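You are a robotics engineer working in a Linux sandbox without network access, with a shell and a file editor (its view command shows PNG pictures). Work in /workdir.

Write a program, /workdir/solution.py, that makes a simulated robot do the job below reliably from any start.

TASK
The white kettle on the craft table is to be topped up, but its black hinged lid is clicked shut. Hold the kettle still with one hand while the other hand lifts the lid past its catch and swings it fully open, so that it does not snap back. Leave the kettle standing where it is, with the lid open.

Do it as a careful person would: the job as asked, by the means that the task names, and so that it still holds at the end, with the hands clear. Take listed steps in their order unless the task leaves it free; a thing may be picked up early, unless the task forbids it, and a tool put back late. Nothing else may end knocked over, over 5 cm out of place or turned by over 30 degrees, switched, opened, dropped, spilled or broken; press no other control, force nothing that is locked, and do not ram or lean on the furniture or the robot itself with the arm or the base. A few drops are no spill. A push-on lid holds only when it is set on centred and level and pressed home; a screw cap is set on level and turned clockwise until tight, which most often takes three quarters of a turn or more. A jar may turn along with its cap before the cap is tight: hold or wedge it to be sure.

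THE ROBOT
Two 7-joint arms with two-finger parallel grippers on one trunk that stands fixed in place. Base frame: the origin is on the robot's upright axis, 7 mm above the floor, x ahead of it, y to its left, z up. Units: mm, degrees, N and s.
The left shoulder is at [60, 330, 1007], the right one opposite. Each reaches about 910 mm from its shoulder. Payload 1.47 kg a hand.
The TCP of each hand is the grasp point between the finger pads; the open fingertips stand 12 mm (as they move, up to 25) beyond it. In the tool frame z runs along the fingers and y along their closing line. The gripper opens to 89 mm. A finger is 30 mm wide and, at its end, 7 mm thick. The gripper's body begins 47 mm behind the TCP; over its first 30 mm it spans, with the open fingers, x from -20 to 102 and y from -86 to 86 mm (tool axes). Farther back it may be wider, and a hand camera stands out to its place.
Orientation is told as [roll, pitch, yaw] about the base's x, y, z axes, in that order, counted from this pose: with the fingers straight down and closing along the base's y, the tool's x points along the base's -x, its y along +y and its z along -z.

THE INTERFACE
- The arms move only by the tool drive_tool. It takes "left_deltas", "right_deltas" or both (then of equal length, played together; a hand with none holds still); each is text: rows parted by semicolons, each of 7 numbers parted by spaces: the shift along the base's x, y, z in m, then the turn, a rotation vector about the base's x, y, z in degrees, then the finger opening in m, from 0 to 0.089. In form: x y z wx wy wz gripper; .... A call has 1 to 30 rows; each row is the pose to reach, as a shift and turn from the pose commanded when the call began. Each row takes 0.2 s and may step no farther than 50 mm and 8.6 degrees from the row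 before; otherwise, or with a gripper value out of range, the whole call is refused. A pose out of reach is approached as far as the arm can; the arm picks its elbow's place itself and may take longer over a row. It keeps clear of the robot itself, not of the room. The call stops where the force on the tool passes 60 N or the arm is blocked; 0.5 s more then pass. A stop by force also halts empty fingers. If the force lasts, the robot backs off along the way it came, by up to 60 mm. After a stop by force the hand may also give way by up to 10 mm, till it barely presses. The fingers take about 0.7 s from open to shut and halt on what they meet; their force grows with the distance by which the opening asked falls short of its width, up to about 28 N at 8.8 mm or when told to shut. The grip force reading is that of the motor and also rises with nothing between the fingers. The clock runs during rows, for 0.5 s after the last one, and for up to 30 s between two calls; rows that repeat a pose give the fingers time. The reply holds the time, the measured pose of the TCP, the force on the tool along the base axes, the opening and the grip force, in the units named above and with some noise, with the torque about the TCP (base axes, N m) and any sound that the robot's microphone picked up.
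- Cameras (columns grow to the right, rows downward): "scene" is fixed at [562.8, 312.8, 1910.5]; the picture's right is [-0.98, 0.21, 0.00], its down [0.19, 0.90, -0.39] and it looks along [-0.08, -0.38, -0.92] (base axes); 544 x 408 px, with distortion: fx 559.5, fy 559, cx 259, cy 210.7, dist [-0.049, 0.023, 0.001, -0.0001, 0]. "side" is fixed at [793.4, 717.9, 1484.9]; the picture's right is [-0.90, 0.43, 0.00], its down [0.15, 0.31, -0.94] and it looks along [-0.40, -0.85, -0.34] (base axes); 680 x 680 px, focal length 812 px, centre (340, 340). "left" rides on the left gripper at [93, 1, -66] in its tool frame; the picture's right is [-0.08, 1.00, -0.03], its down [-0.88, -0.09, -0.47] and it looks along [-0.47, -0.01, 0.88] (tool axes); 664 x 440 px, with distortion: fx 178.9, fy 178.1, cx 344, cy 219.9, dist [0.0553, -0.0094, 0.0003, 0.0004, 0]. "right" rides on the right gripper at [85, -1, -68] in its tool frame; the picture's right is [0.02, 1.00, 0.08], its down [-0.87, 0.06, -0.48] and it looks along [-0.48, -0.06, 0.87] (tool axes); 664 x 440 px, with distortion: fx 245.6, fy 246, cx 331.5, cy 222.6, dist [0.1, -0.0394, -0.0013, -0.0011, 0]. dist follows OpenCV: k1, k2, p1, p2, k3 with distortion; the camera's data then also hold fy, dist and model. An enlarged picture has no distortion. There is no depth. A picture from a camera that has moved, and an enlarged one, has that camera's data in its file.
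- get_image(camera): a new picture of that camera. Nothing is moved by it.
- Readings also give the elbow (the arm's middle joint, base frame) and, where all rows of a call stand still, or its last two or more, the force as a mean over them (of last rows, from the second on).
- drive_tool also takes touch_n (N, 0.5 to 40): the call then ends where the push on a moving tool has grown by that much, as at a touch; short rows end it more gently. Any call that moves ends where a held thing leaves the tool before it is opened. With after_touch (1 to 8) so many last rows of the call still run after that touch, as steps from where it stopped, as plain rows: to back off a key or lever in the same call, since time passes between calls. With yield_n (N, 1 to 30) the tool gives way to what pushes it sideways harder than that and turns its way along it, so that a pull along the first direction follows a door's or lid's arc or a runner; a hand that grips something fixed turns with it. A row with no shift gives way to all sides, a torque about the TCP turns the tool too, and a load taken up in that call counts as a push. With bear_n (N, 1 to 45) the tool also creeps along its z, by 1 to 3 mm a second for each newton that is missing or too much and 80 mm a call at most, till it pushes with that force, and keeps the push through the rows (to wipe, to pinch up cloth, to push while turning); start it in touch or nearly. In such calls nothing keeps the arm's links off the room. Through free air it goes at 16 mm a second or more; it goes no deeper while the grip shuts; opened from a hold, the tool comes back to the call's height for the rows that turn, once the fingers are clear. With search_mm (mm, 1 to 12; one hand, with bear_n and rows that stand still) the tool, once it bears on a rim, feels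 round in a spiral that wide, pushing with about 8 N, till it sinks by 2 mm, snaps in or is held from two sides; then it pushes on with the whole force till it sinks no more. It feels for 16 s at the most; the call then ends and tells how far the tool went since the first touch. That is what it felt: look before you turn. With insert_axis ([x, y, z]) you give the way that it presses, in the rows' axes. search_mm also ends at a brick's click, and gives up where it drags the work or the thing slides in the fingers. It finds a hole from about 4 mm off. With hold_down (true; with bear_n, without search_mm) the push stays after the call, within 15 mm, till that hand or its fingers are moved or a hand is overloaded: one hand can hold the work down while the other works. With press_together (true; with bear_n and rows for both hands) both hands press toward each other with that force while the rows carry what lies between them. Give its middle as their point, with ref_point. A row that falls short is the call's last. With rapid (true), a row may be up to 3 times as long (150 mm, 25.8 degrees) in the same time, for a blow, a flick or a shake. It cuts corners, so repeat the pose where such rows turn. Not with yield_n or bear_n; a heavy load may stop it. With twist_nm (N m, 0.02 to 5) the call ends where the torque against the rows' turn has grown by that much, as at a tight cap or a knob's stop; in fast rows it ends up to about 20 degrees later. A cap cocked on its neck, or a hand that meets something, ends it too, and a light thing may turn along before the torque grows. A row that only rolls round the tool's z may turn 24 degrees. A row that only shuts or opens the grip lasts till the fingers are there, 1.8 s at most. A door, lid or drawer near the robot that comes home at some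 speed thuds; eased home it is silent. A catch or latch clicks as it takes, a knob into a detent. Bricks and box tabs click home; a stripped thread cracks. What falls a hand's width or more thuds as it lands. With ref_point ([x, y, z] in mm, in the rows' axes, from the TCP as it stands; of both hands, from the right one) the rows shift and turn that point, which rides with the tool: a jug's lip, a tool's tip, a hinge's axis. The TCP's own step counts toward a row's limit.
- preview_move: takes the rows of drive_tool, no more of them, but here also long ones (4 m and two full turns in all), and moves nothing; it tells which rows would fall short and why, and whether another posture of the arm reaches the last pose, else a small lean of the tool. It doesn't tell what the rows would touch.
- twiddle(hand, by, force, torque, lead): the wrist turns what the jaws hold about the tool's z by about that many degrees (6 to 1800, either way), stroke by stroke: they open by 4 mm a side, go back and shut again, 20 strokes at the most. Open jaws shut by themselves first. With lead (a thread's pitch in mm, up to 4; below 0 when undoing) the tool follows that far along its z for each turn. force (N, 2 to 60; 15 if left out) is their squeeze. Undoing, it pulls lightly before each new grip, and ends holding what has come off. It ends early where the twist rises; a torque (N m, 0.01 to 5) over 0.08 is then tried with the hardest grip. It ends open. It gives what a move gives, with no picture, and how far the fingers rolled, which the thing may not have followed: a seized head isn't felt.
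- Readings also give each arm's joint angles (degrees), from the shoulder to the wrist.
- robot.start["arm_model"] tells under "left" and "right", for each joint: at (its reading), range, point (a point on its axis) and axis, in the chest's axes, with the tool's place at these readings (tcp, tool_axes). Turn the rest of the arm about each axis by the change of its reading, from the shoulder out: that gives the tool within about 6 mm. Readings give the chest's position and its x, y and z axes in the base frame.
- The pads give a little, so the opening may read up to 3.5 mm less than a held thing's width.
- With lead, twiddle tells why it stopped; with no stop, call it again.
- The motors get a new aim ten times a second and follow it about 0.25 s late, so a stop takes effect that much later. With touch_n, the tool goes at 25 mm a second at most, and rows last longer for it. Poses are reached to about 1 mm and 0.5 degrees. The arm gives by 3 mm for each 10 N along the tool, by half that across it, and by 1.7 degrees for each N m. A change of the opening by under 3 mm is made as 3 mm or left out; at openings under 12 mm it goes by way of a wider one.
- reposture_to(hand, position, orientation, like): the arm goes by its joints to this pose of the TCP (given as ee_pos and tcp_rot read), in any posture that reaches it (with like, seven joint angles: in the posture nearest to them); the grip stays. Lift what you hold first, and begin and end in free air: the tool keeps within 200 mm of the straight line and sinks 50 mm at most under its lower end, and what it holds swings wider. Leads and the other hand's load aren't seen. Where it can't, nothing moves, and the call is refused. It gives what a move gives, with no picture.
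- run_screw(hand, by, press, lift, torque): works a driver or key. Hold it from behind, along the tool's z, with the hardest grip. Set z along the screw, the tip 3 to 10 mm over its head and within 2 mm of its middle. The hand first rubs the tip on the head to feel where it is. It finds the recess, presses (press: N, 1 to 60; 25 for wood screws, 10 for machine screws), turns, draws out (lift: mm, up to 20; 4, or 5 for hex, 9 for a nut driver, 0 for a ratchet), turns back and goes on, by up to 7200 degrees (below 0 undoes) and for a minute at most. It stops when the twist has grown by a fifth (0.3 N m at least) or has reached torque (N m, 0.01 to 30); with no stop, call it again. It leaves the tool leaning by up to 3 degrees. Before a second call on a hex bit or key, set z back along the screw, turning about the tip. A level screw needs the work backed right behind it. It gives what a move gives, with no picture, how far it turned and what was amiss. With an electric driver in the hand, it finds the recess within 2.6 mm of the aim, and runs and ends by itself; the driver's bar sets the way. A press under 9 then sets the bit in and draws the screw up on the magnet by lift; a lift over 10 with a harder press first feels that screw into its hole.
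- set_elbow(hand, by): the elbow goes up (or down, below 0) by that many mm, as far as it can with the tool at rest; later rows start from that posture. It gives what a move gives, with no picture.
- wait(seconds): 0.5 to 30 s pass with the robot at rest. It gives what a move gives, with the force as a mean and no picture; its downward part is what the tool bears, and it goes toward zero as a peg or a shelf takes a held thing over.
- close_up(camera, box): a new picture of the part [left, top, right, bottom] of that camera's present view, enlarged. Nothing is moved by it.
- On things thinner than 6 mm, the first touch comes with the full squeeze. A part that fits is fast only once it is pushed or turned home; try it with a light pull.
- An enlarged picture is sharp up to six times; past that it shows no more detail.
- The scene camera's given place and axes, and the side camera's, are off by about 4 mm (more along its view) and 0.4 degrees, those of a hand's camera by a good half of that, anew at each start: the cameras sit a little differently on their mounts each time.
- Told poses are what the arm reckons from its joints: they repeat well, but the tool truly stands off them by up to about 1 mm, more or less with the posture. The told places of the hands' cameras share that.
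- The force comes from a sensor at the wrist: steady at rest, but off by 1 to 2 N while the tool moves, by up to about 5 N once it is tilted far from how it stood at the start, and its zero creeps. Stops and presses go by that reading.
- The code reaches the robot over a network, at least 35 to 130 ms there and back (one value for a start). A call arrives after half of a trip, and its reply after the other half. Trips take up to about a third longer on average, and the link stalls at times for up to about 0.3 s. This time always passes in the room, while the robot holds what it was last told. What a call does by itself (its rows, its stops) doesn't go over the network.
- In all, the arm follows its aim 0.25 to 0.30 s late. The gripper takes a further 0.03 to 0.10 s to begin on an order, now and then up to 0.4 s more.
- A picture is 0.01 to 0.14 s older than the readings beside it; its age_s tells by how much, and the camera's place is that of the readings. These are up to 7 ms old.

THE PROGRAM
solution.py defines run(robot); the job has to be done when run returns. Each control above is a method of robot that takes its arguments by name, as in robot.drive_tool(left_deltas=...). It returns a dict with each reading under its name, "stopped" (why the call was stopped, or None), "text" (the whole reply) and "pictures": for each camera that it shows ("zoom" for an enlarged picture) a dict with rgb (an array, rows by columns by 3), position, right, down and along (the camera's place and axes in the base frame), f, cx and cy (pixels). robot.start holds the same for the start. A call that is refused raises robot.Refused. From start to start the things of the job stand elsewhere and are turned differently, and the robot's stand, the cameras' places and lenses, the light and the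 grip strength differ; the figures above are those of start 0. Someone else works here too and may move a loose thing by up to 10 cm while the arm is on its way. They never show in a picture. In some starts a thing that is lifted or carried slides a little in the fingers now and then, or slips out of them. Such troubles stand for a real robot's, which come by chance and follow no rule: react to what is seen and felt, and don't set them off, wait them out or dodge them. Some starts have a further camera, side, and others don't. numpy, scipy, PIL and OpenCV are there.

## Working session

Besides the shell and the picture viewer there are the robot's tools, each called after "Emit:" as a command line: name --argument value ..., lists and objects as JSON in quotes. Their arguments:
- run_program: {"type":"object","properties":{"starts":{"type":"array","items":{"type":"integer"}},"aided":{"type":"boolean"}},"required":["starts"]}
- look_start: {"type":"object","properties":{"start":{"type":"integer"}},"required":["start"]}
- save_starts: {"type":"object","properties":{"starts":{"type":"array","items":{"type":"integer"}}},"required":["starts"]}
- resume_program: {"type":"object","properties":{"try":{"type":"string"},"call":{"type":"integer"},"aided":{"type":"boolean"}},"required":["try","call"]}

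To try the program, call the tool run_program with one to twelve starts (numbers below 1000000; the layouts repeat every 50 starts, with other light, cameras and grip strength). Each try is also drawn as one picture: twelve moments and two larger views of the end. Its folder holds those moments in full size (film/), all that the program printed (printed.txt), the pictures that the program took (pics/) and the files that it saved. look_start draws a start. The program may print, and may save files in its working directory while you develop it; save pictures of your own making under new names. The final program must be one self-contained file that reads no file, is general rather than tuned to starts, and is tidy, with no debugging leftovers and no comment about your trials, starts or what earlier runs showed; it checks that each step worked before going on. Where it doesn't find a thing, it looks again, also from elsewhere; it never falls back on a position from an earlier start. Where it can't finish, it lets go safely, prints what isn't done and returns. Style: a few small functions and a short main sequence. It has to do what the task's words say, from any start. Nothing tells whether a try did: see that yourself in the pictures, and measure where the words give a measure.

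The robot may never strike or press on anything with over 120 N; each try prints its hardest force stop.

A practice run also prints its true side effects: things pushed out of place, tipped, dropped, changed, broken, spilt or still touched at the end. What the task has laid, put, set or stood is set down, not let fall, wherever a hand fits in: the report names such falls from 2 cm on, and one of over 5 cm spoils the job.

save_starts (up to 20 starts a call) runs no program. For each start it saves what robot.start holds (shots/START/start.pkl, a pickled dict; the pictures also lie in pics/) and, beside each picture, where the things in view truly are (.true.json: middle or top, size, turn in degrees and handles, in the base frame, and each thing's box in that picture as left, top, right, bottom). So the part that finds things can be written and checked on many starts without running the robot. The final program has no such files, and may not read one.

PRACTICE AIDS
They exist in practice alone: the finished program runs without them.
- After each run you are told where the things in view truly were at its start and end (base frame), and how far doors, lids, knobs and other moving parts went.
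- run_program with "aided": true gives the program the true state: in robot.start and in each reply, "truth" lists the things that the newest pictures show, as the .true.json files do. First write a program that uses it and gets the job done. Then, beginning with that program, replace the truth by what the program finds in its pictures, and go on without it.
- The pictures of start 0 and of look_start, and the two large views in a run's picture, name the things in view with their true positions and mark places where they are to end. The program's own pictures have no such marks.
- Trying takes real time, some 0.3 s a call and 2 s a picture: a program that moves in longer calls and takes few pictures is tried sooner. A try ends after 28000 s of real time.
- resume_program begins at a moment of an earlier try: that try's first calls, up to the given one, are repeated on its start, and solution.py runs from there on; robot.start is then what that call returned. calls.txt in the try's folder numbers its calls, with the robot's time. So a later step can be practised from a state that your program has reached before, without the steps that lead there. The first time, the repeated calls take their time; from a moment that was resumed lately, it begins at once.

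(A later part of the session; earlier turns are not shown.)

```bash
cd /workdir && cat src/c_truth.py src/d_plan.py src/e_main.py src/z_dbg.py; cat dev/sub.py dev/lay.py dev/plans.py; ls dev
```

```text
def truth_of(replies):
    T={t['name']:t for r in replies for t in r['truth']}
    k=T['kettle'];l=T['kettle lid']
    d=np.array(k['handles'][0])-l['pivot']
    if l['now']<20: d=np.array(k['handles'][0])-l['handles'][0]
    yaw=np.degrees(np.arctan2(d[1],d[0])); yaw=k['yaw']+np.clip((yaw-k['yaw']+180)%360-180,-.4,.4)
    s=S.setdefault('_s',sum(k['size'])/600)
    o=np.array(l['pivot'])-turn(Z,yaw)[:3,:3]@HINGE*s
    return Kettle(*o,yaw,s,l['now'])
def find_kettle(body): return truth_of([body.robot.get_image(camera='scene')])
def locate(body,kettle=None):
    import pickle
    R={c:body.robot.get_image(camera=c) for c in('scene','left','right')}
    k=truth_of(R.values()); S['_n']=S.get('_n',0)+1
    pickle.dump(dict(pics={c:r['pictures'][c] for c,r in R.items()},k=tuple(k),now={a:v for a,v in body.now.items() if a not in('pictures','truth')},arm_model=body.robot.start['arm_model']),open(f'v{S["_n"]}.pkl','wb'))
    return k


# ---------------------------------------------------------------- planning

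Plan = namedtuple("Plan", "holder hold lifter lift on_lip")

# Holds are heading, dip and roll in the kettle's axes; lifts are heading, first and last dip in the lid's.
HOLDS = np.array([*((heading, dip, BAR_SKEW * np.sign(heading - 180))
                    for heading, dip in product(range(85, 280, 10), (5, 20, 35))),
                  *product(range(-30, 31, 10), (20, 30, 40), (-90, 90))], float)
LIFTS = np.array([(heading, first, last) for heading, first in product(range(0, 360, 15), (20, 35, 50, 65))
                  for last in range(first, 96, 15)], float)
SWING = (0, 30, 55, LID_OPEN)


def hold_pose(kettle, hold):
    """The pose on the handle's bar or, with the tool rolled on its side, on the spout's lip."""
    heading, dip, roll = np.transpose(hold)
    part = np.where((abs(roll) == 90)[..., None], LIP + 4 * Z, BAR)
    return kettle.frame @ shift(part * kettle.scale) @ pointing(heading, dip) @ turn(Z, roll) @ shift(-4 * Z)


def knob_pose(kettle, lift, angle, above=0):
    """The pose on the knob at this angle of the lid; the knob may swivel between the pads."""
    heading, first_dip, last_dip = np.transpose(lift)
    dip = first_dip + (last_dip - first_dip) * np.clip((angle - 10) / 60, 0, 1)
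    lid = kettle.frame @ turn(Y, angle, HINGE * kettle.scale)
    return lid @ shift(KNOB * kettle.scale + above * Z) @ pointing(heading, dip) @ shift(-KNOB_IN_TOOL)


def off_knob(pose, distance):
    return pose @ shift(-distance * (Z + 0.2 * X))


def hold_route(kettle, hold):
    """Poses of the holding hand: higher than the kettle, before its hold, on its hold."""
    pose = hold_pose(kettle, hold)
    before = pose @ shift(-100 * Z)
    above = before.copy()
    above[..., 2, 3] = kettle.z + 300 * kettle.scale
    return [above, before, pose]


def lift_route(kettle, lift):
    """Poses of the lid hand: before the knob, on it at each angle of SWING, and drawn back."""
    on_knob = [knob_pose(kettle, lift, angle) for angle in SWING]
    return [on_knob[0] @ shift([20, 0, -90]), *on_knob, off_knob(on_knob[-1], 125)]


def room_around(kettle, balls):
    """The least gap that the gripper and the forearm leave to the kettle and its table."""
    def outside(*faces):
        return norm(np.clip(np.stack(faces, -1), 0, None)) + np.minimum(np.max(faces, 0), 0)

    points = apply(np.linalg.inv(kettle.frame), balls) / kettle.scale
    x, y, z = np.moveaxis(points, -1, 0)
    on_lid = apply(turn(Y, -kettle.lid, HINGE), points)
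    tube = np.linspace(HANDLE[:-1], HANDLE[1:], 5).reshape(-1, 3)
    gaps = [z - 15, outside(np.hypot(x, y) - 83 + 0.1 * z, z - 206),
            outside(0.707 * (abs(y) - x + LIP[0]), abs(z - 200) - 6, x + 45),
            outside(norm(on_lid[..., :2]) - 62, abs(on_lid[..., 2] - 209) - 5),
            norm(points[..., None, :] - tube).min(-1) - 13,
            outside(norm((points - SWITCH)[..., :2]) - 35, z - SWITCH[2] - 20)]
    return (np.min(gaps, 0) * kettle.scale - RADII)[:, :-3].min(1)


def rate_routes(arm, opening, kettle, route, lid_angles):
    """The cost of each candidate's route, and the balls that its arm fills along it."""
    joints, worst, filled = arm.ELBOW_UP, 0, []
    for poses, angle in zip(route, lid_angles):
        joints, strain = arm.solve(poses, joints)
        filled.append(arm.balls(joints, opening))
        room = room_around(kettle._replace(lid=angle), filled[-1])
        worst = np.maximum(worst, strain + np.clip(12 - room, 0, None) ** 2)
    return worst, np.stack(filled, 1)


def make_plan(body, kettle, failed):
    """The best share of the work: within reach, clear of each other, and strong at the catch."""
    heading, dip, roll = HOLDS.T
    on_lip = abs(roll) == 90
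    openings = np.where(on_lip, LIP_OPENING, BAR_OPENING)
    leverage = np.where(on_lip, 1.08, np.minimum(1, 0.75 + 0.3 * abs(np.sin(np.radians(heading))))) * kettle.scale
    options = []
    for holder, lifter in (HANDS, HANDS[::-1]):
        arm = body.arms[lifter]
        holds, held = rate_routes(body.arms[holder], openings, kettle, hold_route(kettle, HOLDS), [0] * 3)
        lifts, swept = rate_routes(arm, KNOB_OPENING, kettle, lift_route(kettle, LIFTS), [0, *SWING, LID_OPEN])
        holds += on_lip * (15 + heading ** 2 / 50 + 0.3 * abs(dip - 30))
        holds += sum(60 * (on_lip == plan.on_lip) for plan in failed if plan.holder == holder)
        lifts += 0.3 * (LIFTS[:, 2] - LIFTS[:, 1])
        knob, wrist = kettle.place([KNOB]) - arm.points[0], swept[:, 1, len(GRIPPER)] - arm.points[0]
        strength = np.minimum(42, 150 - 0.08 * norm(knob[:, :2]) - 0.1 * norm(wrist[:, :2]))
        for i, hold in enumerate(HOLDS):
            gap = np.min([gaps_between(swept, held[i, -1]).min(1),
                          *(gaps_between(swept[:, 0], balls) for balls in held[i])], (0, 2))
            weakness = np.clip(35 - leverage[i] * strength, 0, None)
            costs = holds[i] + lifts + np.clip(40 - gap, 0, None) ** 2 / 15 + 6 * weakness
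            options.append((costs.min(), Plan(holder, hold, lifter, LIFTS[costs.argmin()], on_lip[i])))
            S.setdefault('_o', {})[costs.min()] = (round(leverage[i] * strength[costs.argmin()]), round(gap[costs.argmin()]))  #DBG
    cost, plan = min(options, key=lambda option: option[0])
    S['plan'] = f'{plan.holder[0]}{plan.hold.astype(int)}{plan.lift.astype(int)}c{cost:.0f}{S["_o"][cost]}'.replace('  ', ' ')  #DBG
    if cost > 400:
        raise Trouble("the hands cannot both reach the kettle where it stands")
    return plan


# ---------------------------------------------------------------- the job

def face(body, target):
    """Bring both hands to where their cameras see the target from two sides."""
    inward, dip = np.array(list(product(range(0, 61, 10), range(10, 51, 10)))).T
    for hand, side in zip(HANDS, (-1, 1)):
        way = target - body.arms[hand].points[0]
        heading = np.degrees(np.arctan2(way[1], way[0])) + side * inward
        poses = shift(target) @ pointing(heading, dip) @ shift([50, 0, -260])
        joints, strain = body.arms[hand].solve(poses)
        order = np.argsort(0.3 * strain + 0.2 * abs(inward - 40) + 0.3 * abs(dip - 26))
        if not any(body.take_posture(hand, poses[i], joints[i]) for i in order[:6]):
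            raise Trouble(f"the {hand} hand cannot face the kettle")


def confirm(body, kettle):
    """Look again, and make sure that the kettle still stands where the plan has it."""
    seen = locate(body, kettle)
    if norm(seen.place([LIP, BAR]) - kettle.place([LIP, BAR])).max() > 20:
        raise Trouble("the kettle has moved")
    return seen


def feel_way(body, hand, pose):
    body.move({hand: pose}, rest=2, stride=4, touch_n=2.5)
    if body.miss(hand, pose) > 5:
        raise Trouble(f"the {hand} hand met something on its way")


def grip(body, hand, least, most):
    body.set_fingers(hand, 0)
    log('grip', hand, body.width(hand), body.now[hand + '_grasp_force'], body.force(hand) @ body.pose(hand)[:3, :3])  #DBG
    S.setdefault('w', []).append(body.width(hand))  #DBG
    body.ease(hand)
    if not least < body.width(hand) < most:
        raise Trouble(f"the {hand} hand's fingers missed their hold")


def check_grips(body, plan):
    if body.width(plan.lifter) < 15 or body.width(plan.holder) < 2:
        raise Trouble("a hand lost its grip")


@contextmanager
def holding(body, kettle, plan):
    """Hold the kettle; afterwards, whatever happened, let go of it and draw back."""
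    hand, opening = plan.holder, LIP_OPENING if plan.on_lip else BAR_OPENING
    body.opening = {hand: opening, plan.lifter: KNOB_OPENING}
    above, before, _ = hold_route(kettle, plan.hold)
    body.go({hand: above, plan.lifter: lift_route(kettle, plan.lift)[0]})
    try:
        body.go({hand: before})
        kettle = confirm(body, kettle)
        feel_way(body, hand, hold_pose(kettle, plan.hold))
        grip(body, hand, *((3, 22) if plan.on_lip else (28, 62)))
        yield confirm(body, kettle)
    finally:
        if not body.opening[hand]:
            body.ease(hand)
            body.set_fingers(hand, opening)
        if body.move({hand: before}):
            body.move({hand: above})


def take_knob(body, kettle, plan):
    """Grip the knob as deeply as the lid allows; return the kettle where the hand has felt it."""
    hand = plan.lifter
    over, under = (knob_pose(kettle, plan.lift, kettle.lid, above) for above in (5, -5))
    body.go({hand: over @ shift(-40 * Z)})
    if kettle.lid < 20:
        body.brace(hand, plan.holder, over, pull_way(kettle, plan))
        feel_way(body, hand, over)
        body.move({hand: under}, stride=0.7, touch_n=2.5)
        S['touch'] = round(body.pose(hand)[2, 3] - under[2, 3] - 5, 1)  #DBG
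        body.move({hand: shift(2 * Z) @ body.pose(hand)}, rest=2)
    else:
        feel_way(body, hand, knob_pose(kettle, plan.lift, kettle.lid, 3))
    grip(body, hand, 17, 30)
    S['str'] = round(body.arms[hand].strength(body.joints(hand)[None], pull_way(kettle, plan))[0])  #DBG
    return kettle.shifted(step_between(knob_pose(kettle, plan.lift, kettle.lid), body.sent[hand])[0])


def pull_way(kettle, plan):
    """A pull that leans toward the hinge has more leverage, but would tip a kettle held by its handle."""
    return Z + 0.25 * plan.on_lip * kettle.axes[:, 0]


def lid_felt(body, kettle, hand):
    """The lid's angle as the hand on the knob has it, and the force with which that hand opens it."""
    radius = apply(body.pose(hand), KNOB_IN_TOOL[None])[0] - kettle.place([HINGE])[0]
    (x, _, z), (shut_x, _, shut_z) = radius @ kettle.axes, KNOB - HINGE
    angle = np.degrees(np.arctan2(z, -x) - np.arctan2(shut_z, -shut_x))
    return angle, np.cross(radius, body.force(hand)) @ kettle.axes[:, 1] / norm(radius)


def unlatch(body, kettle, plan):
    """Pull harder step by step till the catch gives, while the holder bears against the pull."""
    on_knob, on_hold = body.sent[plan.lifter], body.sent[plan.holder]
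    pull, press, roll = np.zeros(3), np.zeros(3), 0
    for lift in np.arange(5, 48, 2.5):
        force = lift * pull_way(kettle, plan)
        pull += np.clip(0.45 * (force - body.force(plan.lifter)), -3, 3)
        press += np.clip(0.45 * (0.25 * lift * Z - force - body.force(plan.holder)), -3, 3)
        if max(norm(pull), norm(press)) > 33:
            break
        if not plan.on_lip:
            lean = (body.pose(plan.lifter) - on_knob - body.pose(plan.holder) + on_hold)[:3, 3] @ kettle.axes[:, 0]
            roll -= np.clip(0.5 + 0.4 * lean, 0, 1.2)
        body.move({plan.lifter: shift(pull) @ on_knob,
                   plan.holder: shift(press) @ turn(kettle.axes[:, 1], roll, on_hold[:3, 3]) @ on_hold})
        check_grips(body, plan)
        angle, push = lid_felt(body, kettle, plan.lifter)
        log(' u', pull @ kettle.axes, f'{roll:.1f}', (step_between(on_knob, body.pose(plan.lifter))[0] @ kettle.axes)[::2], body.force(plan.lifter) @ kettle.axes, f'ang {angle:.1f} push {push:.1f} H', (press @ kettle.axes)[::2], (step_between(on_hold, body.pose(plan.holder))[0] @ kettle.axes)[::2], body.force(plan.holder) @ kettle.axes, body.width(plan.lifter), body.width(plan.holder))  #DBG
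        S['tau'] = round(max(S.get('tau', 0), push * 0.082 * kettle.scale), 2)  #DBG
        if angle > kettle.lid + 6 and push < 0.3 * lift + 2:
            return
    raise Trouble("the catch did not give")


def swing_open(body, kettle, plan, on_hold):
    """Carry the knob round the hinge until the lid rests against its stop."""
    first = lid_felt(body, kettle, plan.lifter)[0]
    give, free = np.zeros(3), np.inf
    for angle in np.r_[np.arange(first + 5, 70, 12), np.arange(max(74, first), 98, 2)]:
        goal = shift(give) @ knob_pose(kettle, plan.lift, angle)
        body.move({plan.lifter: goal, plan.holder: shift(-2 * Z) @ on_hold}, rest=2)
        check_grips(body, plan)
        push = lid_felt(body, kettle, plan.lifter)[1]
        log(' s', round(angle), f'{push:.1f}', body.force(plan.lifter) @ (kettle.frame @ turn(Y, angle + 17.6))[:3, :3], give, body.force(plan.holder) @ kettle.axes, body.width(plan.lifter))  #DBG
        if push > free + 3:
            S['stop'] = round(angle)  #DBG
            body.move({plan.lifter: shift(give) @ knob_pose(kettle, plan.lift, angle - 2)})
            return
        if angle >= 74:
            free = min(free, push)
        radial = (kettle.frame @ turn(Y, angle))[:3, :3] @ (KNOB - HINGE) / norm(KNOB - HINGE)
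        strain = body.force(plan.lifter) @ radial
        give -= 0.4 * (strain - np.clip(strain, -3, 3)) * radial
    raise Trouble("the lid's stop was not felt")


def lift_lid(body, kettle, plan):
    """One go at the lid; afterwards, whatever happened, the hand is off the knob and drawn back."""
    hand, on_hold = plan.lifter, body.sent[plan.holder]
    try:
        kettle = take_knob(body, kettle, plan)
        if kettle.lid < 20:
            unlatch(body, kettle, plan)
        swing_open(body, kettle, plan, on_hold)
    except Trouble as trouble:
        print("At the lid:", trouble)
        if not body.opening[hand]:
            body.move({hand: body.pose(hand), plan.holder: on_hold})
    angle = np.clip(lid_felt(body, kettle, hand)[0], 0, LID_OPEN) if not body.opening[hand] else kettle.lid
    body.set_fingers(hand, KNOB_OPENING)
    body.go({hand: body.pose(hand) @ shift(-30 * Z)})
    body.go({hand: off_knob(knob_pose(kettle, plan.lift, angle), 125)})
    return angle


def open_lid(body, kettle, plan):
    """Work on the lid until the cameras see it stay fully open."""
    for _ in range(3):
        angle = lift_lid(body, kettle, plan)
        kettle = confirm(body, kettle)
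        S['lid'] = round(kettle.lid, 1)  #DBG
        if kettle.lid > LID_OPEN - 4:
            return
        for angle in np.linspace(angle, kettle.lid, 4)[1:]:
            body.go({plan.lifter: off_knob(knob_pose(kettle, plan.lift, angle, 20), 90)})
        if body.width(plan.holder) < 2:
            break
    raise Trouble("the lid is not fully open")


def run(robot):
    body, failed = Body(robot), []
    for _ in range(4):
        try:
            face(body, find_kettle(body).place([150 * Z])[0])
            kettle = locate(body)
            plan = make_plan(body, kettle, failed[:-1])
            failed.append(plan)
            with holding(body, kettle, plan) as kettle:
                open_lid(body, kettle, plan)
            break
        except Trouble as trouble:
            print("Not done:", trouble)
    done()  #DBG

S={}; LOG=[]
np.set_printoptions(precision=1,suppress=True,linewidth=200,legacy='1.25')
def log(*a): LOG.append(' '.join(str(x) for x in a))
def dbg(b,goals):
    r=b.now
    extra=[l for l in r['text'].split('\n') if not l.startswith(('t:','left_','right_','chest','left joints','right joints'))]
    if (extra or r['stopped']) and ('reach' in r['text'] or r['stopped'] and 'touch' not in r['stopped']):
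        log('  !!',r['t'],{h:(round(b.miss(h,g),1),b.joints(h).astype(int).tolist()) for h,g in goals.items()},*extra); S['!!']=S.get('!!',0)+1
def done():
    open('log.txt','w').write('\n'.join(LOG)+'\n')
    print({k:v for k,v in S.items() if k[0]!='_'})
def sub(p,a,b):
    p='/workdir/src/'+p; s=open(p).read(); assert s.count(a)==1,(s.count(a),a); open(p,'w').write(s.replace(a,b))
import pickle,json,glob,numpy as np,os
def load(i):
    s=pickle.load(open(f'/workdir/shots/{i}/start.pkl','rb'))
    T={}
    for f in glob.glob(f'/workdir/shots/{i}/pics/*.true.json'):
        for t in json.load(open(f))['things']: T[t['name']]=t
    return s,T
def tframe(T):
    k=T['kettle'];l=T['kettle lid']
    d=np.array(k['handles'][0])-l['pivot']; 
    d=np.array(k['handles'][0])-l['handles'][0]; yaw=np.degrees(np.arctan2(d[1],d[0]))
    s=sum(k['size'])/600
    u=np.array([np.cos(np.radians(yaw)),np.sin(np.radians(yaw)),0])
    o=np.array([*l['pivot'][:2],k['foot_top_z'][0]])-64.7*s*u
    return o,yaw,s
if __name__=='__main__':
  for i in range(30):
    s,T=load(i); o,yaw,sc=tframe(T)
    print(i,o.round(),round(yaw),round(sc,3),list(T)[2:],list(s['pictures']))
import sys,time,types; sys.path.insert(0,'/workdir/dev'); sys.path.insert(0,'/workdir')
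from lay import *
from solution import *
for i in map(int,sys.argv[1:]) if sys.argv[1:] else range(30):
    s,T=load(i); o,yaw,sc=tframe(T); k=Kettle(*o,yaw,sc,0)
    b=Body(types.SimpleNamespace(start=s))
    try: make_plan(b,k,[])
    except Trouble: pass
    print(i,round(yaw),S['plan'],end=' | ')
base.py
e1.py
e10.py
e11.py
e2.py
e3.py
e4.py
e5.py
e6.py
e7.py
e8.py
e9.py
feas.py
lay.py
plans.py
str.py
sub.py
tq.py
why.py
x1.py
x2.py
```

Emit:
run_program --starts '[6,16,29,7,8,11,15,19,23,25,27,26]' --aided true

```text
start 6: the program ran to its end; ended at 74 s after 62 calls; force stops 0; side effects: none; picture: runs/026_start6/film.png
truly, at the start (base frame, mm): kettle middle [616.0, -127.0, 892.0], turned -127.0 degrees; kettle lid middle [632.0, -107.0, 985.0], turned to -0.0 degrees (shut 0.0, open 82.0); kettle switch middle [532.0, -91.0, 822.0], turned to -0.0 degrees (shut 0.0, open 14.0)
truly, at the end (base frame, mm): kettle middle [615.0, -124.0, 892.0], turned -126.0 degrees; kettle lid middle [603.0, -140.0, 1038.0], turned to 82.0 degrees (shut 0.0, open 82.0); kettle switch middle [530.0, -89.0, 822.0], turned to 0.0 degrees (shut 0.0, open 14.0); dark blue felt squeegee middle [837.0, -410.0, 804.0], turned -132.0 degrees; round paint brush middle [872.0, -329.0, 809.0], turned -21.0 degrees; steel teaspoon middle [958.0, -342.0, 868.0], turned -121.0 degrees; wide flat glue brush middle [863.0, -90.0, 808.0], turned 23.0 degrees
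truly, parts that move: kettle lid turns from 0 (shut) to 82 (open) degrees: -0 at the start, -0 to 82 on the way, 82 at the end; kettle switch turns from 0 (shut) to 14 (open) degrees: -0 at the start, -0 to -0 on the way, 0 at the end; heat tool switch slides from 0 (shut) to 8 (open) mm: 0 at the start, 0 to 0 on the way, 0 at the end
{'plan': 'r[225  5 36][75 20 20]c0(35, 79)', 'w': [43.2, 21.6], 'touch': -3.5, 'str': 38, 'tau': 2.21, 'stop': 82, 'lid': 81.9}

start 16: the program ran to its end; ended at 78 s after 59 calls; force stops 0; side effects: none; picture: runs/026_start16/film.png
truly, at the start (base frame, mm): kettle middle [627.0, -106.0, 927.0], turned -33.0 degrees; kettle lid middle [605.0, -91.0, 1024.0], turned to -0.0 degrees (shut 0.0, open 82.0)
truly, at the end (base frame, mm): kettle middle [627.0, -106.0, 927.0], turned -33.0 degrees; kettle lid middle [645.0, -116.0, 1079.0], turned to 81.7 degrees (shut 0.0, open 82.0); kettle switch middle [596.0, -196.0, 855.0], turned to 0.0 degrees (shut 0.0, open 14.0); dark blue felt squeegee middle [880.0, -179.0, 836.0], turned -152.0 degrees; round paint brush middle [918.0, -105.0, 840.0], turned -11.0 degrees; heat tool switch middle [1003.0, -370.0, 887.0], slid to 0.0 (shut 0.0, open 9.0); craft heat tool middle [981.0, -371.0, 858.0], turned -175.0 degrees
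truly, parts that move: kettle lid turns from 0 (shut) to 82 (open) degrees: -0 at the start, -0 to 82 on the way, 81.7 at the end; kettle switch turns from 0 (shut) to 14 (open) degrees: -0 at the start, -0 to -0 on the way, 0 at the end; heat tool switch slides from 0 (shut) to 9 (open) mm: 0 at the start, 0 to 0 on the way, 0 at the end
{'plan': 'l[-20 20 -90][105 20 20]c54(41, 26)', 'w': [8.7, 22.8], '!!': 1, 'touch': -2.4, 'str': 42, 'tau': 1.94, 'stop': 82, 'lid': 81.9}

start 29: the program ran to its end; ended at 98 s after 83 calls; force stops 0; side effects: kettle was moved or tipped; picture: runs/026_start29/film.png
truly, at the start (base frame, mm): kettle middle [639.0, -49.0, 977.0], turned 90.0 degrees; kettle lid middle [638.0, -78.0, 1081.0], turned to -0.0 degrees (shut 0.0, open 82.0)
truly, at the end (base frame, mm): kettle middle [748.0, -75.0, 977.0], turned -3.0 degrees; kettle lid middle [719.0, -73.0, 1081.0], turned to -0.0 degrees (shut 0.0, open 82.0); kettle switch middle [767.0, -176.0, 899.0], turned to 0.0 degrees (shut 0.0, open 14.0); wide flat glue brush middle [821.0, 84.0, 883.0], turned -10.0 degrees; dark blue felt squeegee middle [818.0, -354.0, 879.0], turned -66.0 degrees; round paint brush middle [906.0, -285.0, 884.0], turned -20.0 degrees
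truly, parts that move: kettle lid turns from 0 (shut) to 82 (open) degrees: -0 at the start, -0 to 0.1 on the way, -0 at the end; kettle switch turns from 0 (shut) to 14 (open) degrees: -0 at the start, -0 to -0 on the way, 0 at the end
At the lid: the lid's stop was not felt
Not done: the kettle has moved
Not done: the hands cannot both reach the kettle where it stands
Not done: the hands cannot both reach the kettle where it stands
Not done: the hands cannot both reach the kettle where it stands
{'plan': 'l[-20 30 90][120 20 20]c1522(34, 13)', 'w': [46.4, 23.9], 'touch': -4.4, 'str': 34, 'tau': 1.23}

start 7: the program ran to its end; ended at 73 s after 55 calls; force stops 0; side effects: none; picture: runs/026_start7/film.png
truly, at the start (base frame, mm): kettle middle [679.0, -161.0, 1024.0], turned 138.0 degrees; kettle lid middle [701.0, -182.0, 1132.0], turned to -0.0 degrees (shut 0.0, open 82.0)
truly, at the end (base frame, mm): kettle middle [679.0, -163.0, 1024.0], turned 137.0 degrees; kettle lid middle [661.0, -148.0, 1194.0], turned to 81.9 degrees (shut 0.0, open 82.0); kettle switch middle [730.0, -69.0, 942.0], turned to 0.0 degrees (shut 0.0, open 14.0); wide flat glue brush middle [904.0, 40.0, 925.0], turned 68.0 degrees
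truly, parts that move: kettle lid turns from 0 (shut) to 82 (open) degrees: -0 at the start, -0 to 82 on the way, 81.9 at the end; kettle switch turns from 0 (shut) to 14 (open) degrees: -0 at the start, -0 to -0 on the way, 0 at the end
{'plan': 'l[145 35 -36][300 20 20]c0(40, 77)', 'w': [44.7, 25.2], 'touch': -4.6, 'str': 40, 'tau': 0.92, 'stop': 84, 'lid': 82.0}

start 8: the program ran to its end; ended at 98 s after 66 calls; force stops 0; side effects: none; picture: runs/026_start8/film.png
truly, at the start (base frame, mm): kettle middle [634.0, -214.0, 921.0], turned -109.0 degrees; kettle lid middle [643.0, -188.0, 1018.0], turned to -0.0 degrees (shut 0.0, open 82.0)
truly, at the end (base frame, mm): kettle middle [634.0, -214.0, 921.0], turned -109.0 degrees; kettle lid middle [628.0, -234.0, 1073.0], turned to 82.0 degrees (shut 0.0, open 82.0); kettle switch middle [539.0, -205.0, 849.0], turned to 0.0 degrees (shut 0.0, open 14.0); wide flat glue brush middle [912.0, 69.0, 833.0], turned 17.0 degrees; dark blue felt squeegee middle [900.0, -291.0, 830.0], turned -151.0 degrees; round paint brush middle [941.0, -207.0, 835.0], turned -18.0 degrees; heat tool plug middle [862.0, -661.0, 896.0], turned 178.0 degrees
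truly, parts that move: kettle lid turns from 0 (shut) to 82 (open) degrees: -0 at the start, -0 to 82 on the way, 82 at the end; kettle switch turns from 0 (shut) to 14 (open) degrees: -0 at the start, -0 to -0 on the way, 0 at the end
Not done: an arm could not get where it had to
Not done: an arm could not get where it had to
{'plan': 'l[ 20 30 -90][165 65 65]c24(41, 40)', '!!': 3, 'w': [10.8, 22.8], 'touch': -3.7, 'str': 39, 'tau': 0.28, 'stop': 84, 'lid': 82.0}

start 11: the program ran to its end; ended at 71 s after 54 calls; force stops 0; side effects: none; picture: runs/026_start11/film.png
truly, at the start (base frame, mm): kettle middle [641.0, -173.0, 926.0], turned 176.0 degrees; kettle lid middle [668.0, -175.0, 1023.0], turned to -0.0 degrees (shut 0.0, open 82.0); kettle switch middle [624.0, -79.0, 852.0], turned to -0.0 degrees (shut 0.0, open 14.0)
truly, at the end (base frame, mm): kettle middle [640.0, -174.0, 926.0], turned 177.0 degrees; kettle lid middle [619.0, -173.0, 1078.0], turned to 81.9 degrees (shut 0.0, open 82.0); kettle switch middle [622.0, -80.0, 852.0], turned to 0.0 degrees (shut 0.0, open 14.0)
truly, parts that move: kettle lid turns from 0 (shut) to 82 (open) degrees: -0 at the start, -0 to 82 on the way, 81.9 at the end; kettle switch turns from 0 (shut) to 14 (open) degrees: -0 at the start, -0 to -0 on the way, 0 at the end
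{'plan': 'l[105 20 -36][165 65 95]c37(38, 58)', 'w': [42.1, 22.6], 'touch': -4.3, 'str': 41, 'tau': 0.56, 'stop': 84, 'lid': 82.0}

start 15: the program ran to its end; ended at 70 s after 53 calls; force stops 0; side effects: none; picture: runs/026_start15/film.png
truly, at the start (base frame, mm): kettle middle [635.0, 244.0, 1024.0], turned -177.0 degrees; kettle lid middle [664.0, 244.0, 1131.0], turned to -0.0 degrees (shut 0.0, open 82.0)
truly, at the end (base frame, mm): kettle middle [633.0, 243.0, 1024.0], turned -178.0 degrees; kettle lid middle [610.0, 242.0, 1193.0], turned to 81.9 degrees (shut 0.0, open 82.0); kettle switch middle [604.0, 345.0, 943.0], turned to 0.0 degrees (shut 0.0, open 14.0); wide flat glue brush middle [855.0, 144.0, 926.0], turned 86.0 degrees
truly, parts that move: kettle lid turns from 0 (shut) to 82 (open) degrees: -0 at the start, -0 to 82 on the way, 81.9 at the end; kettle switch turns from 0 (shut) to 14 (open) degrees: -0 at the start, -0 to -0 on the way, 0 at the end
{'plan': 'r[265 20 36][195 65 80]c30(43, 49)', 'w': [45.5, 25.2], 'touch': -5.3, 'str': 39, 'tau': 1.27, 'stop': 82, 'lid': 81.9}

start 19: the program ran to its end; ended at 64 s after 51 calls; force stops 0; side effects: none; picture: runs/026_start19/film.png
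truly, at the start (base frame, mm): kettle middle [689.0, -211.0, 1015.0], turned -21.0 degrees; kettle lid middle [661.0, -199.0, 1122.0], turned to -0.0 degrees (shut 0.0, open 82.0)
truly, at the end (base frame, mm): kettle middle [688.0, -210.0, 1015.0], turned -21.0 degrees; kettle lid middle [709.0, -218.0, 1184.0], turned to 81.9 degrees (shut 0.0, open 82.0); kettle switch middle [674.0, -315.0, 934.0], turned to 0.0 degrees (shut 0.0, open 14.0); dark blue felt squeegee middle [904.0, -356.0, 914.0], turned -130.0 degrees; round paint brush middle [975.0, -252.0, 919.0], turned -20.0 degrees; craft heat tool middle [996.0, -555.0, 938.0], turned 175.0 degrees; paint stir stick middle [1020.0, -187.0, 913.0], turned -132.0 degrees
truly, parts that move: kettle lid turns from 0 (shut) to 82 (open) degrees: -0 at the start, -0 to 82 on the way, 81.9 at the end; kettle switch turns from 0 (shut) to 14 (open) degrees: -0 at the start, -0 to -0 on the way, 0 at the end
{'plan': 'l[-20 30 -90][105 20 20]c90(46, 27)', 'w': [12.1, 25.3], 'touch': -5.2, 'str': 46, 'tau': 1.47, 'stop': 82, '!!': 1, 'lid': 82.0}

start 23: the program ran to its end; ended at 76 s after 59 calls; force stops 0; side effects: none; picture: runs/026_start23/film.png
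truly, at the start (base frame, mm): kettle middle [682.0, -239.0, 922.0], turned -173.0 degrees; kettle lid middle [709.0, -236.0, 1019.0], turned to -0.0 degrees (shut 0.0, open 82.0)
truly, at the end (base frame, mm): kettle middle [682.0, -243.0, 922.0], turned -174.0 degrees; kettle lid middle [661.0, -246.0, 1074.0], turned to 82.0 degrees (shut 0.0, open 82.0); kettle switch middle [649.0, -154.0, 849.0], turned to 0.0 degrees (shut 0.0, open 14.0)
truly, parts that move: kettle lid turns from 0 (shut) to 82 (open) degrees: -0 at the start, -0 to 82 on the way, 82 at the end; kettle switch turns from 0 (shut) to 14 (open) degrees: -0 at the start, -0 to -0 on the way, 0 at the end
{'plan': 'l[145 20 -36][165 50 95]c37(35, 46)', 'w': [44.9, 22.8], '!!': 1, 'touch': -2.9, 'str': 35, 'tau': 1.26, 'stop': 84, 'lid': 81.9}

start 25: the program ran to its end; ended at 66 s after 54 calls; force stops 0; side effects: none; picture: runs/026_start25/film.png
truly, at the start (base frame, mm): kettle middle [653.0, 49.0, 995.0], turned -111.0 degrees; kettle lid middle [664.0, 76.0, 1099.0], turned to -0.0 degrees (shut 0.0, open 82.0)
truly, at the end (base frame, mm): kettle middle [652.0, 49.0, 995.0], turned -110.0 degrees; kettle lid middle [645.0, 28.0, 1159.0], turned to 82.0 degrees (shut 0.0, open 82.0); kettle switch middle [550.0, 60.0, 917.0], turned to 0.0 degrees (shut 0.0, open 14.0); wide flat glue brush middle [876.0, 47.0, 901.0], turned -10.0 degrees; dark blue felt squeegee middle [906.0, -294.0, 897.0], turned -116.0 degrees
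truly, parts that move: kettle lid turns from 0 (shut) to 82 (open) degrees: -0 at the start, -0 to 82 on the way, 82 at the end; kettle switch turns from 0 (shut) to 14 (open) degrees: -0 at the start, -0 to -0 on the way, 0 at the end
{'plan': 'r[215 35 36][30 20 20]c0(38, 84)', 'w': [43.6, 24.4], 'touch': -5.0, 'str': 41, 'tau': 1.07, 'stop': 84, 'lid': 81.9}

start 27: the program ran to its end; ended at 69 s after 51 calls; force stops 0; side effects: none; picture: runs/026_start27/film.png
truly, at the start (base frame, mm): kettle middle [658.0, 147.0, 917.0], turned -25.0 degrees; kettle lid middle [634.0, 159.0, 1014.0], turned to -0.0 degrees (shut 0.0, open 82.0)
truly, at the end (base frame, mm): kettle middle [658.0, 147.0, 917.0], turned -26.0 degrees; kettle lid middle [677.0, 138.0, 1069.0], turned to 81.9 degrees (shut 0.0, open 82.0); kettle switch middle [639.0, 53.0, 843.0], turned to 0.0 degrees (shut 0.0, open 14.0); wide flat glue brush middle [877.0, 176.0, 828.0], turned -7.0 degrees; round paint brush middle [968.0, -81.0, 829.0], turned -11.0 degrees; dark blue felt squeegee middle [959.0, -172.0, 825.0], turned -99.0 degrees; paint stir stick middle [1005.0, -9.0, 824.0], turned -121.0 degrees
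truly, parts that move: kettle lid turns from 0 (shut) to 82 (open) degrees: -0 at the start, -0 to 82 on the way, 81.9 at the end; kettle switch turns from 0 (shut) to 14 (open) degrees: -0 at the start, -0 to -0 on the way, 0 at the end
{'plan': 'l[-20 20 -90][105 20 20]c66(37, 26)', 'w': [8.9, 22.8], '!!': 1, 'touch': -2.3, 'str': 37, 'tau': 0.25, 'stop': 84, 'lid': 82.0}

start 26: the program ran to its end; ended at 67 s after 52 calls; force stops 0; side effects: none; picture: runs/026_start26/film.png
truly, at the start (base frame, mm): kettle middle [659.0, 74.0, 929.0], turned -104.0 degrees; kettle lid middle [666.0, 100.0, 1027.0], turned to -0.0 degrees (shut 0.0, open 82.0); kettle switch middle [563.0, 73.0, 855.0], turned to -0.0 degrees (shut 0.0, open 14.0)
truly, at the end (base frame, mm): kettle middle [659.0, 73.0, 929.0], turned -104.0 degrees; kettle lid middle [654.0, 52.0, 1083.0], turned to 81.7 degrees (shut 0.0, open 82.0); kettle switch middle [562.0, 72.0, 855.0], turned to 0.0 degrees (shut 0.0, open 14.0); dark blue felt squeegee middle [883.0, -211.0, 837.0], turned -115.0 degrees; round paint brush middle [926.0, -154.0, 841.0], turned -14.0 degrees; steel teaspoon middle [1009.0, -141.0, 903.0], turned -130.0 degrees; white tea mug middle [1036.0, -134.0, 892.0], turned -116.0 degrees; paint stir stick middle [1005.0, -74.0, 836.0], turned -92.0 degrees; wide flat glue brush middle [855.0, 183.0, 840.0], turned -17.0 degrees; clear glue cup middle [1027.0, -1.0, 864.0], turned -126.0 degrees
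truly, parts that move: kettle lid turns from 0 (shut) to 82 (open) degrees: -0 at the start, -0 to 82 on the way, 81.7 at the end; kettle switch turns from 0 (shut) to 14 (open) degrees: -0 at the start, -0 to -0 on the way, 0 at the end
{'plan': 'r[215  5 36][30 20 20]c1(36, 122)', 'w': [44.9, 22.8], 'touch': -4.7, 'str': 43, 'tau': 0.29, 'stop': 84, 'lid': 82.0}
```

```bash
cd /workdir && cut -c1-260 runs/026_start29/log.txt | head -60; echo; grep -h -B2 '!!' runs/026_start{16,8,19,23,27}/log.txt | cut -c1-330
```

```text
posture left [ 14   0  -9 100  61  68 -89] [ 20   0 -16  99  61  69 -89] 
posture right [ 11 -14 -22 113  56  69 -89] [ 12 -14 -22 113  56  70 -89] 
grip left 46.4 25.0 [0.1 1.1 0.4]
side -1 [21 21 21 21 21 21 21 21 21 21 22 23 26 30 36 31 26 23 21 20 19] 235 14
side 1 [21 21 21 21 21 21 21 21 22 23 27 29 30 30 30 31 31 31 31 32 32 32 33 33 34] 324 24
posture right [   8  -10    7  124   94   26 -103] [  12  -10    3  124   94   25 -104] 
posture right [ -13  -12   27  124   96   30 -103] [ -14  -12   27  124   96   30 -103] 
posture right [ -35  -16   45  125   99   37 -102] [ -36  -16   46  125  100   37 -102] 
posture right [-56 -26  59 125 104  48 -99] [ -53  -24   58  125  104   45 -100] 
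posture right [-70 -42  64 126 112  64 -94] [-68 -39  64 126 111  61 -95] 
grip right 23.9 27.4 [-2.4 -0.9  1.6]
 u [-0.4  0.2  2.6] -0.3 [ 0.5 -0.8] [-0.5 -1.6  7.3] ang -0.5 push 6.8 H [ 0.2 -1.3] [ 0.6 -0.3] [-0.3  0.1 -2.6] 23.9 46.0
 u [-0.2  0.9  2.7] -0.7 [ 0.2 -0.1] [-1.  -1.3 10.7] ang -0.1 push 9.9 H [ 0.3 -2.6] [0.1 0.2] [-0.2  1.  -4.2] 23.9 46.0
 u [0.3 1.5 2.3] -1.3 [ 0.1 -0.1] [ 0.2 -1.  10.1] ang -0.1 push 9.7 H [ 0.4 -4.1] [-0.2  0.1] [-0.   0.1 -5.7] 23.9 46.0
 u [0.2 1.9 3.4] -1.9 [-0.1  0.1] [-0.1 -1.1 11.5] ang -0.0 push 10.9 H [ 0.4 -5.8] [-0.3 -0. ] [ 0.1 -0.1 -7.3] 23.9 46.0
 u [0.2 2.4 5. ] -2.5 [0.3 0.4] [ 0.2 -2.  13. ] ang 0.2 push 12.4 H [ 0.4 -7.6] [-0.4 -0.1] [ 0.  -0.3 -9. ] 23.9 46.0
 u [0.1 3.3 7. ] -3.3 [1.4 1.8] [-1.3 -2.3 15. ] ang 1.4 push 13.7 H [ 0.4 -9.4] [-0.4 -0.5] [  0.5   1.3 -11.5] 23.9 46.0
 u [0.7 4.4 9.3] -4.5 [1.7 2.7] [-1.1 -2.5 16.1] ang 2.1 push 14.7 H [  0.2 -11. ] [-0.6 -0.9] [  0.1   0.3 -12. ] 23.9 46.4
 u [ 1.2  5.5 12.1] -5.7 [3.7 4.7] [-1.6 -2.4 17.1] ang 4.0 push 15.2 H [  0.1 -13.2] [-0.6 -1.9] [  0.7   1.1 -12.9] 23.9 46.4
 u [ 1.9  6.6 15.1] -6.9 [5.5 7.6] [-2.3 -3.  17.2] ang 6.5 push 14.7 H [ -0.2 -15.8] [-2.  -3.3] [  1.4   1.7 -14.8] 23.9 46.0
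 u [ 3.   7.9 18.1] -8.1 [6.9 9.7] [-2.7 -2.8 18.5] ang 8.3 push 15.3 H [ -0.8 -18.4] [-2.9 -4.9] [  1.4   1.4 -16.4] 23.9 45.6
 u [ 4.2  9.2 21.1] -9.3 [ 7.  16.9] [-2.  -2.  12.2] ang 13.0 push 9.4 H [ -1.4 -21.2] [ -2.8 -19.6] [ 1.6  1.3 -4.2] 23.6 32.9
 s 18 5.0 [ 2.3 -0.7  5.1] [0. 0. 0.] [-4.6  0.9 10.9] 23.9
 s 30 7.9 [-0.7 -0.8  7.8] [0. 0. 0.] [-5.1  0.6  8.6] 23.9
 s 42 7.4 [-2.1  0.1  7.4] [0. 0. 0.] [-4.9 -0.1  8.4] 24.3
 s 54 7.3 [-3.6  0.4  7.1] [0. 0. 0.] [-5.1 -0.3  8.1] 24.3
 s 66 7.3 [-4.1  0.4  7.1] [ 0.   0.1 -0.2] [-6.  -0.3  8.9] 23.6
 s 74 7.2 [-3.1  1.1  7. ] [ 0.   0.1 -0.7] [-6.5 -1.  10.7] 23.6
 s 76 7.1 [-2.6  0.9  6.9] [ 0.   0.1 -0.7] [-6.8 -0.8 11.3] 23.2
 s 78 6.9 [-2.4  1.1  6.8] [ 0.   0.1 -0.7] [-6.7 -1.3 12. ] 23.2
 s 80 7.1 [-2.1  1.4  7. ] [ 0.   0.1 -0.7] [-6.8 -1.4 12.3] 23.2
 s 82 7.1 [-2.1  1.5  6.9] [ 0.   0.1 -0.7] [-7.  -1.3 12.8] 23.2
 s 84 7.0 [-2.   1.5  6.9] [ 0.   0.1 -0.7] [-7.1 -1.6 13.3] 23.2
 s 86 7.2 [-1.7  2.2  7.1] [ 0.   0.1 -0.7] [-7.3 -2.2 13.8] 23.2
 s 88 7.4 [-1.3  1.8  7.3] [ 0.   0.1 -0.7] [-7.  -1.6 14.2] 23.2
 s 90 7.1 [-0.7  2.   7.1] [ 0.   0.1 -0.7] [-7.1 -2.  15. ] 23.2
 s 92 7.5 [-0.6  2.4  7.5] [ 0.   0.1 -0.7] [-7.  -1.9 15.5] 22.8
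 s 94 7.8 [-0.1  1.7  7.8] [ 0.   0.1 -0.7] [-7.1 -1.7 16.5] 22.8
 s 96 7.9 [0.5 2.2 8. ] [ 0.   0.1 -0.7] [-7.  -2.2 17.2] 22.8
posture left [  7  10  -3  87  61  67 -86] [  8  10  -4  88  61  67 -85] 
posture right [  5  -1 -15 101  61  69 -89] [  0  -1  -9 101  61  69 -89] 
posture left [  7  10  -3  87  61  67 -86] [  8  10  -4  88  61  67 -86] 
posture right [  5  -1 -15 101  61  69 -89] [  0  -1  -9 101  61  69 -89] 
posture left [  7  10  -3  87  61  67 -86] [  8  10  -4  88  61  67 -86] 
posture right [  5  -1 -15 101  61  69 -89] [  0  -1  -9 101  61  69 -89] 

posture right [ -88  -15   83  121   91   77 -116] [ -87  -11   83  121   89   73 -116] 
posture right [ -95  -34   80  122  103   95 -114] [ -94  -31   80  122  101   91 -114] 
  !! 41.1 {'right': (2.6, [-95, -32, 87, 121, 105, 87, -115])} stopped in row 14 (right hand): the force on the tool changed by as much as was asked; the commanded pose now lies on the row's line, as far along as the tool got
--
posture left [ 16  12  -2  93  64  62 -92] [ 15  12  -1  93  64  62 -93] 
posture right [ 12 -20 -31 125  53  63 -95] [ 12 -20 -31 125  53  63 -95] 
  !! 13.3 {'left': (38.6, [63, 67, 37, 30, 60, -67, -58]), 'right': (10.5, [19, 13, -19, 77, 30, 80, -72])} left hand out of reach, approached as far as the arm can: row 16 (row 16: the arm is stretched; short by 18.0 mm and 5.0 degrees)
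posture left [ 16  12  -2  93  64  62 -92] [ 14  12   0  93  64  62 -92] 
posture right [ 12 -20 -31 125  53  63 -95] [ 12 -20 -31 125  53  63 -95] 
  !! 29.5 {'left': (35.4, [65, 69, 35, 25, 62, -66, -60]), 'right': (10.4, [19, 13, -19, 77, 30, 80, -72])} left hand out of reach, approached as far as the arm can: row 16 (row 16: the arm is stretched; short by 17.0 mm and 5.0 degrees)
--
posture right [ 61  17 -64  89  39  70 -65] [ 58  16 -60  90  37  69 -64] 
posture right [ 69  29 -82  88  53  79 -72] [ 68  26 -78  88  50  76 -70] 
  !! 65.5 {'right': (1.4, [66, 29, -74, 92, 52, 71, -72])} stopped in row 15 (right hand): the force on the tool changed by as much as was asked; the commanded pose now lies on the row's line, as far along as the tool got
--
 s 80 -0.9 [ 3.1  0.3 -0.9] [-0.   0.   0.1] [ 4.  -1.  -1.6] 25.3
 s 82 2.1 [2.9 1.2 2.2] [-0.   0.   0.2] [ 0.2  0.5 -2.9] 25.3
  !! 58.6 {'right': (11.3, [-20, 70, -25, 22, 125, 120, -10])} right hand out of reach, approached as far as the arm can: row 5 (row 5: the arm is stretched; short by 10.0 mm and 0.0 degrees)
--
posture right [-56  23  79 101 -55  45  52] [-54  20  76 102 -51  43  50] 
posture right [-58  38  91 100 -71  57  58] [-57  35  89 100 -68  55  57] 
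  !! 39.4 {'right': (2.2, [-51, 38, 80, 98, -73, 51, 59])} stopped in row 15 (right hand): the force on the tool changed by as much as was asked; the commanded pose now lies on the row's line, as far along as the tool got
--
posture right [  64   28  -46   95  101   61 -107] [  61   27  -42   94  100   60 -107] 
posture right [  76   39  -66   95  112   72 -104] [  74   36  -63   95  110   70 -105] 
  !! 35.4 {'right': (2.7, [72, 41, -58, 90, 113, 67, -104])} stopped in row 15 (right hand): the force on the tool changed by as much as was asked; the commanded pose now lies on the row's line, as far along as the tool got
```

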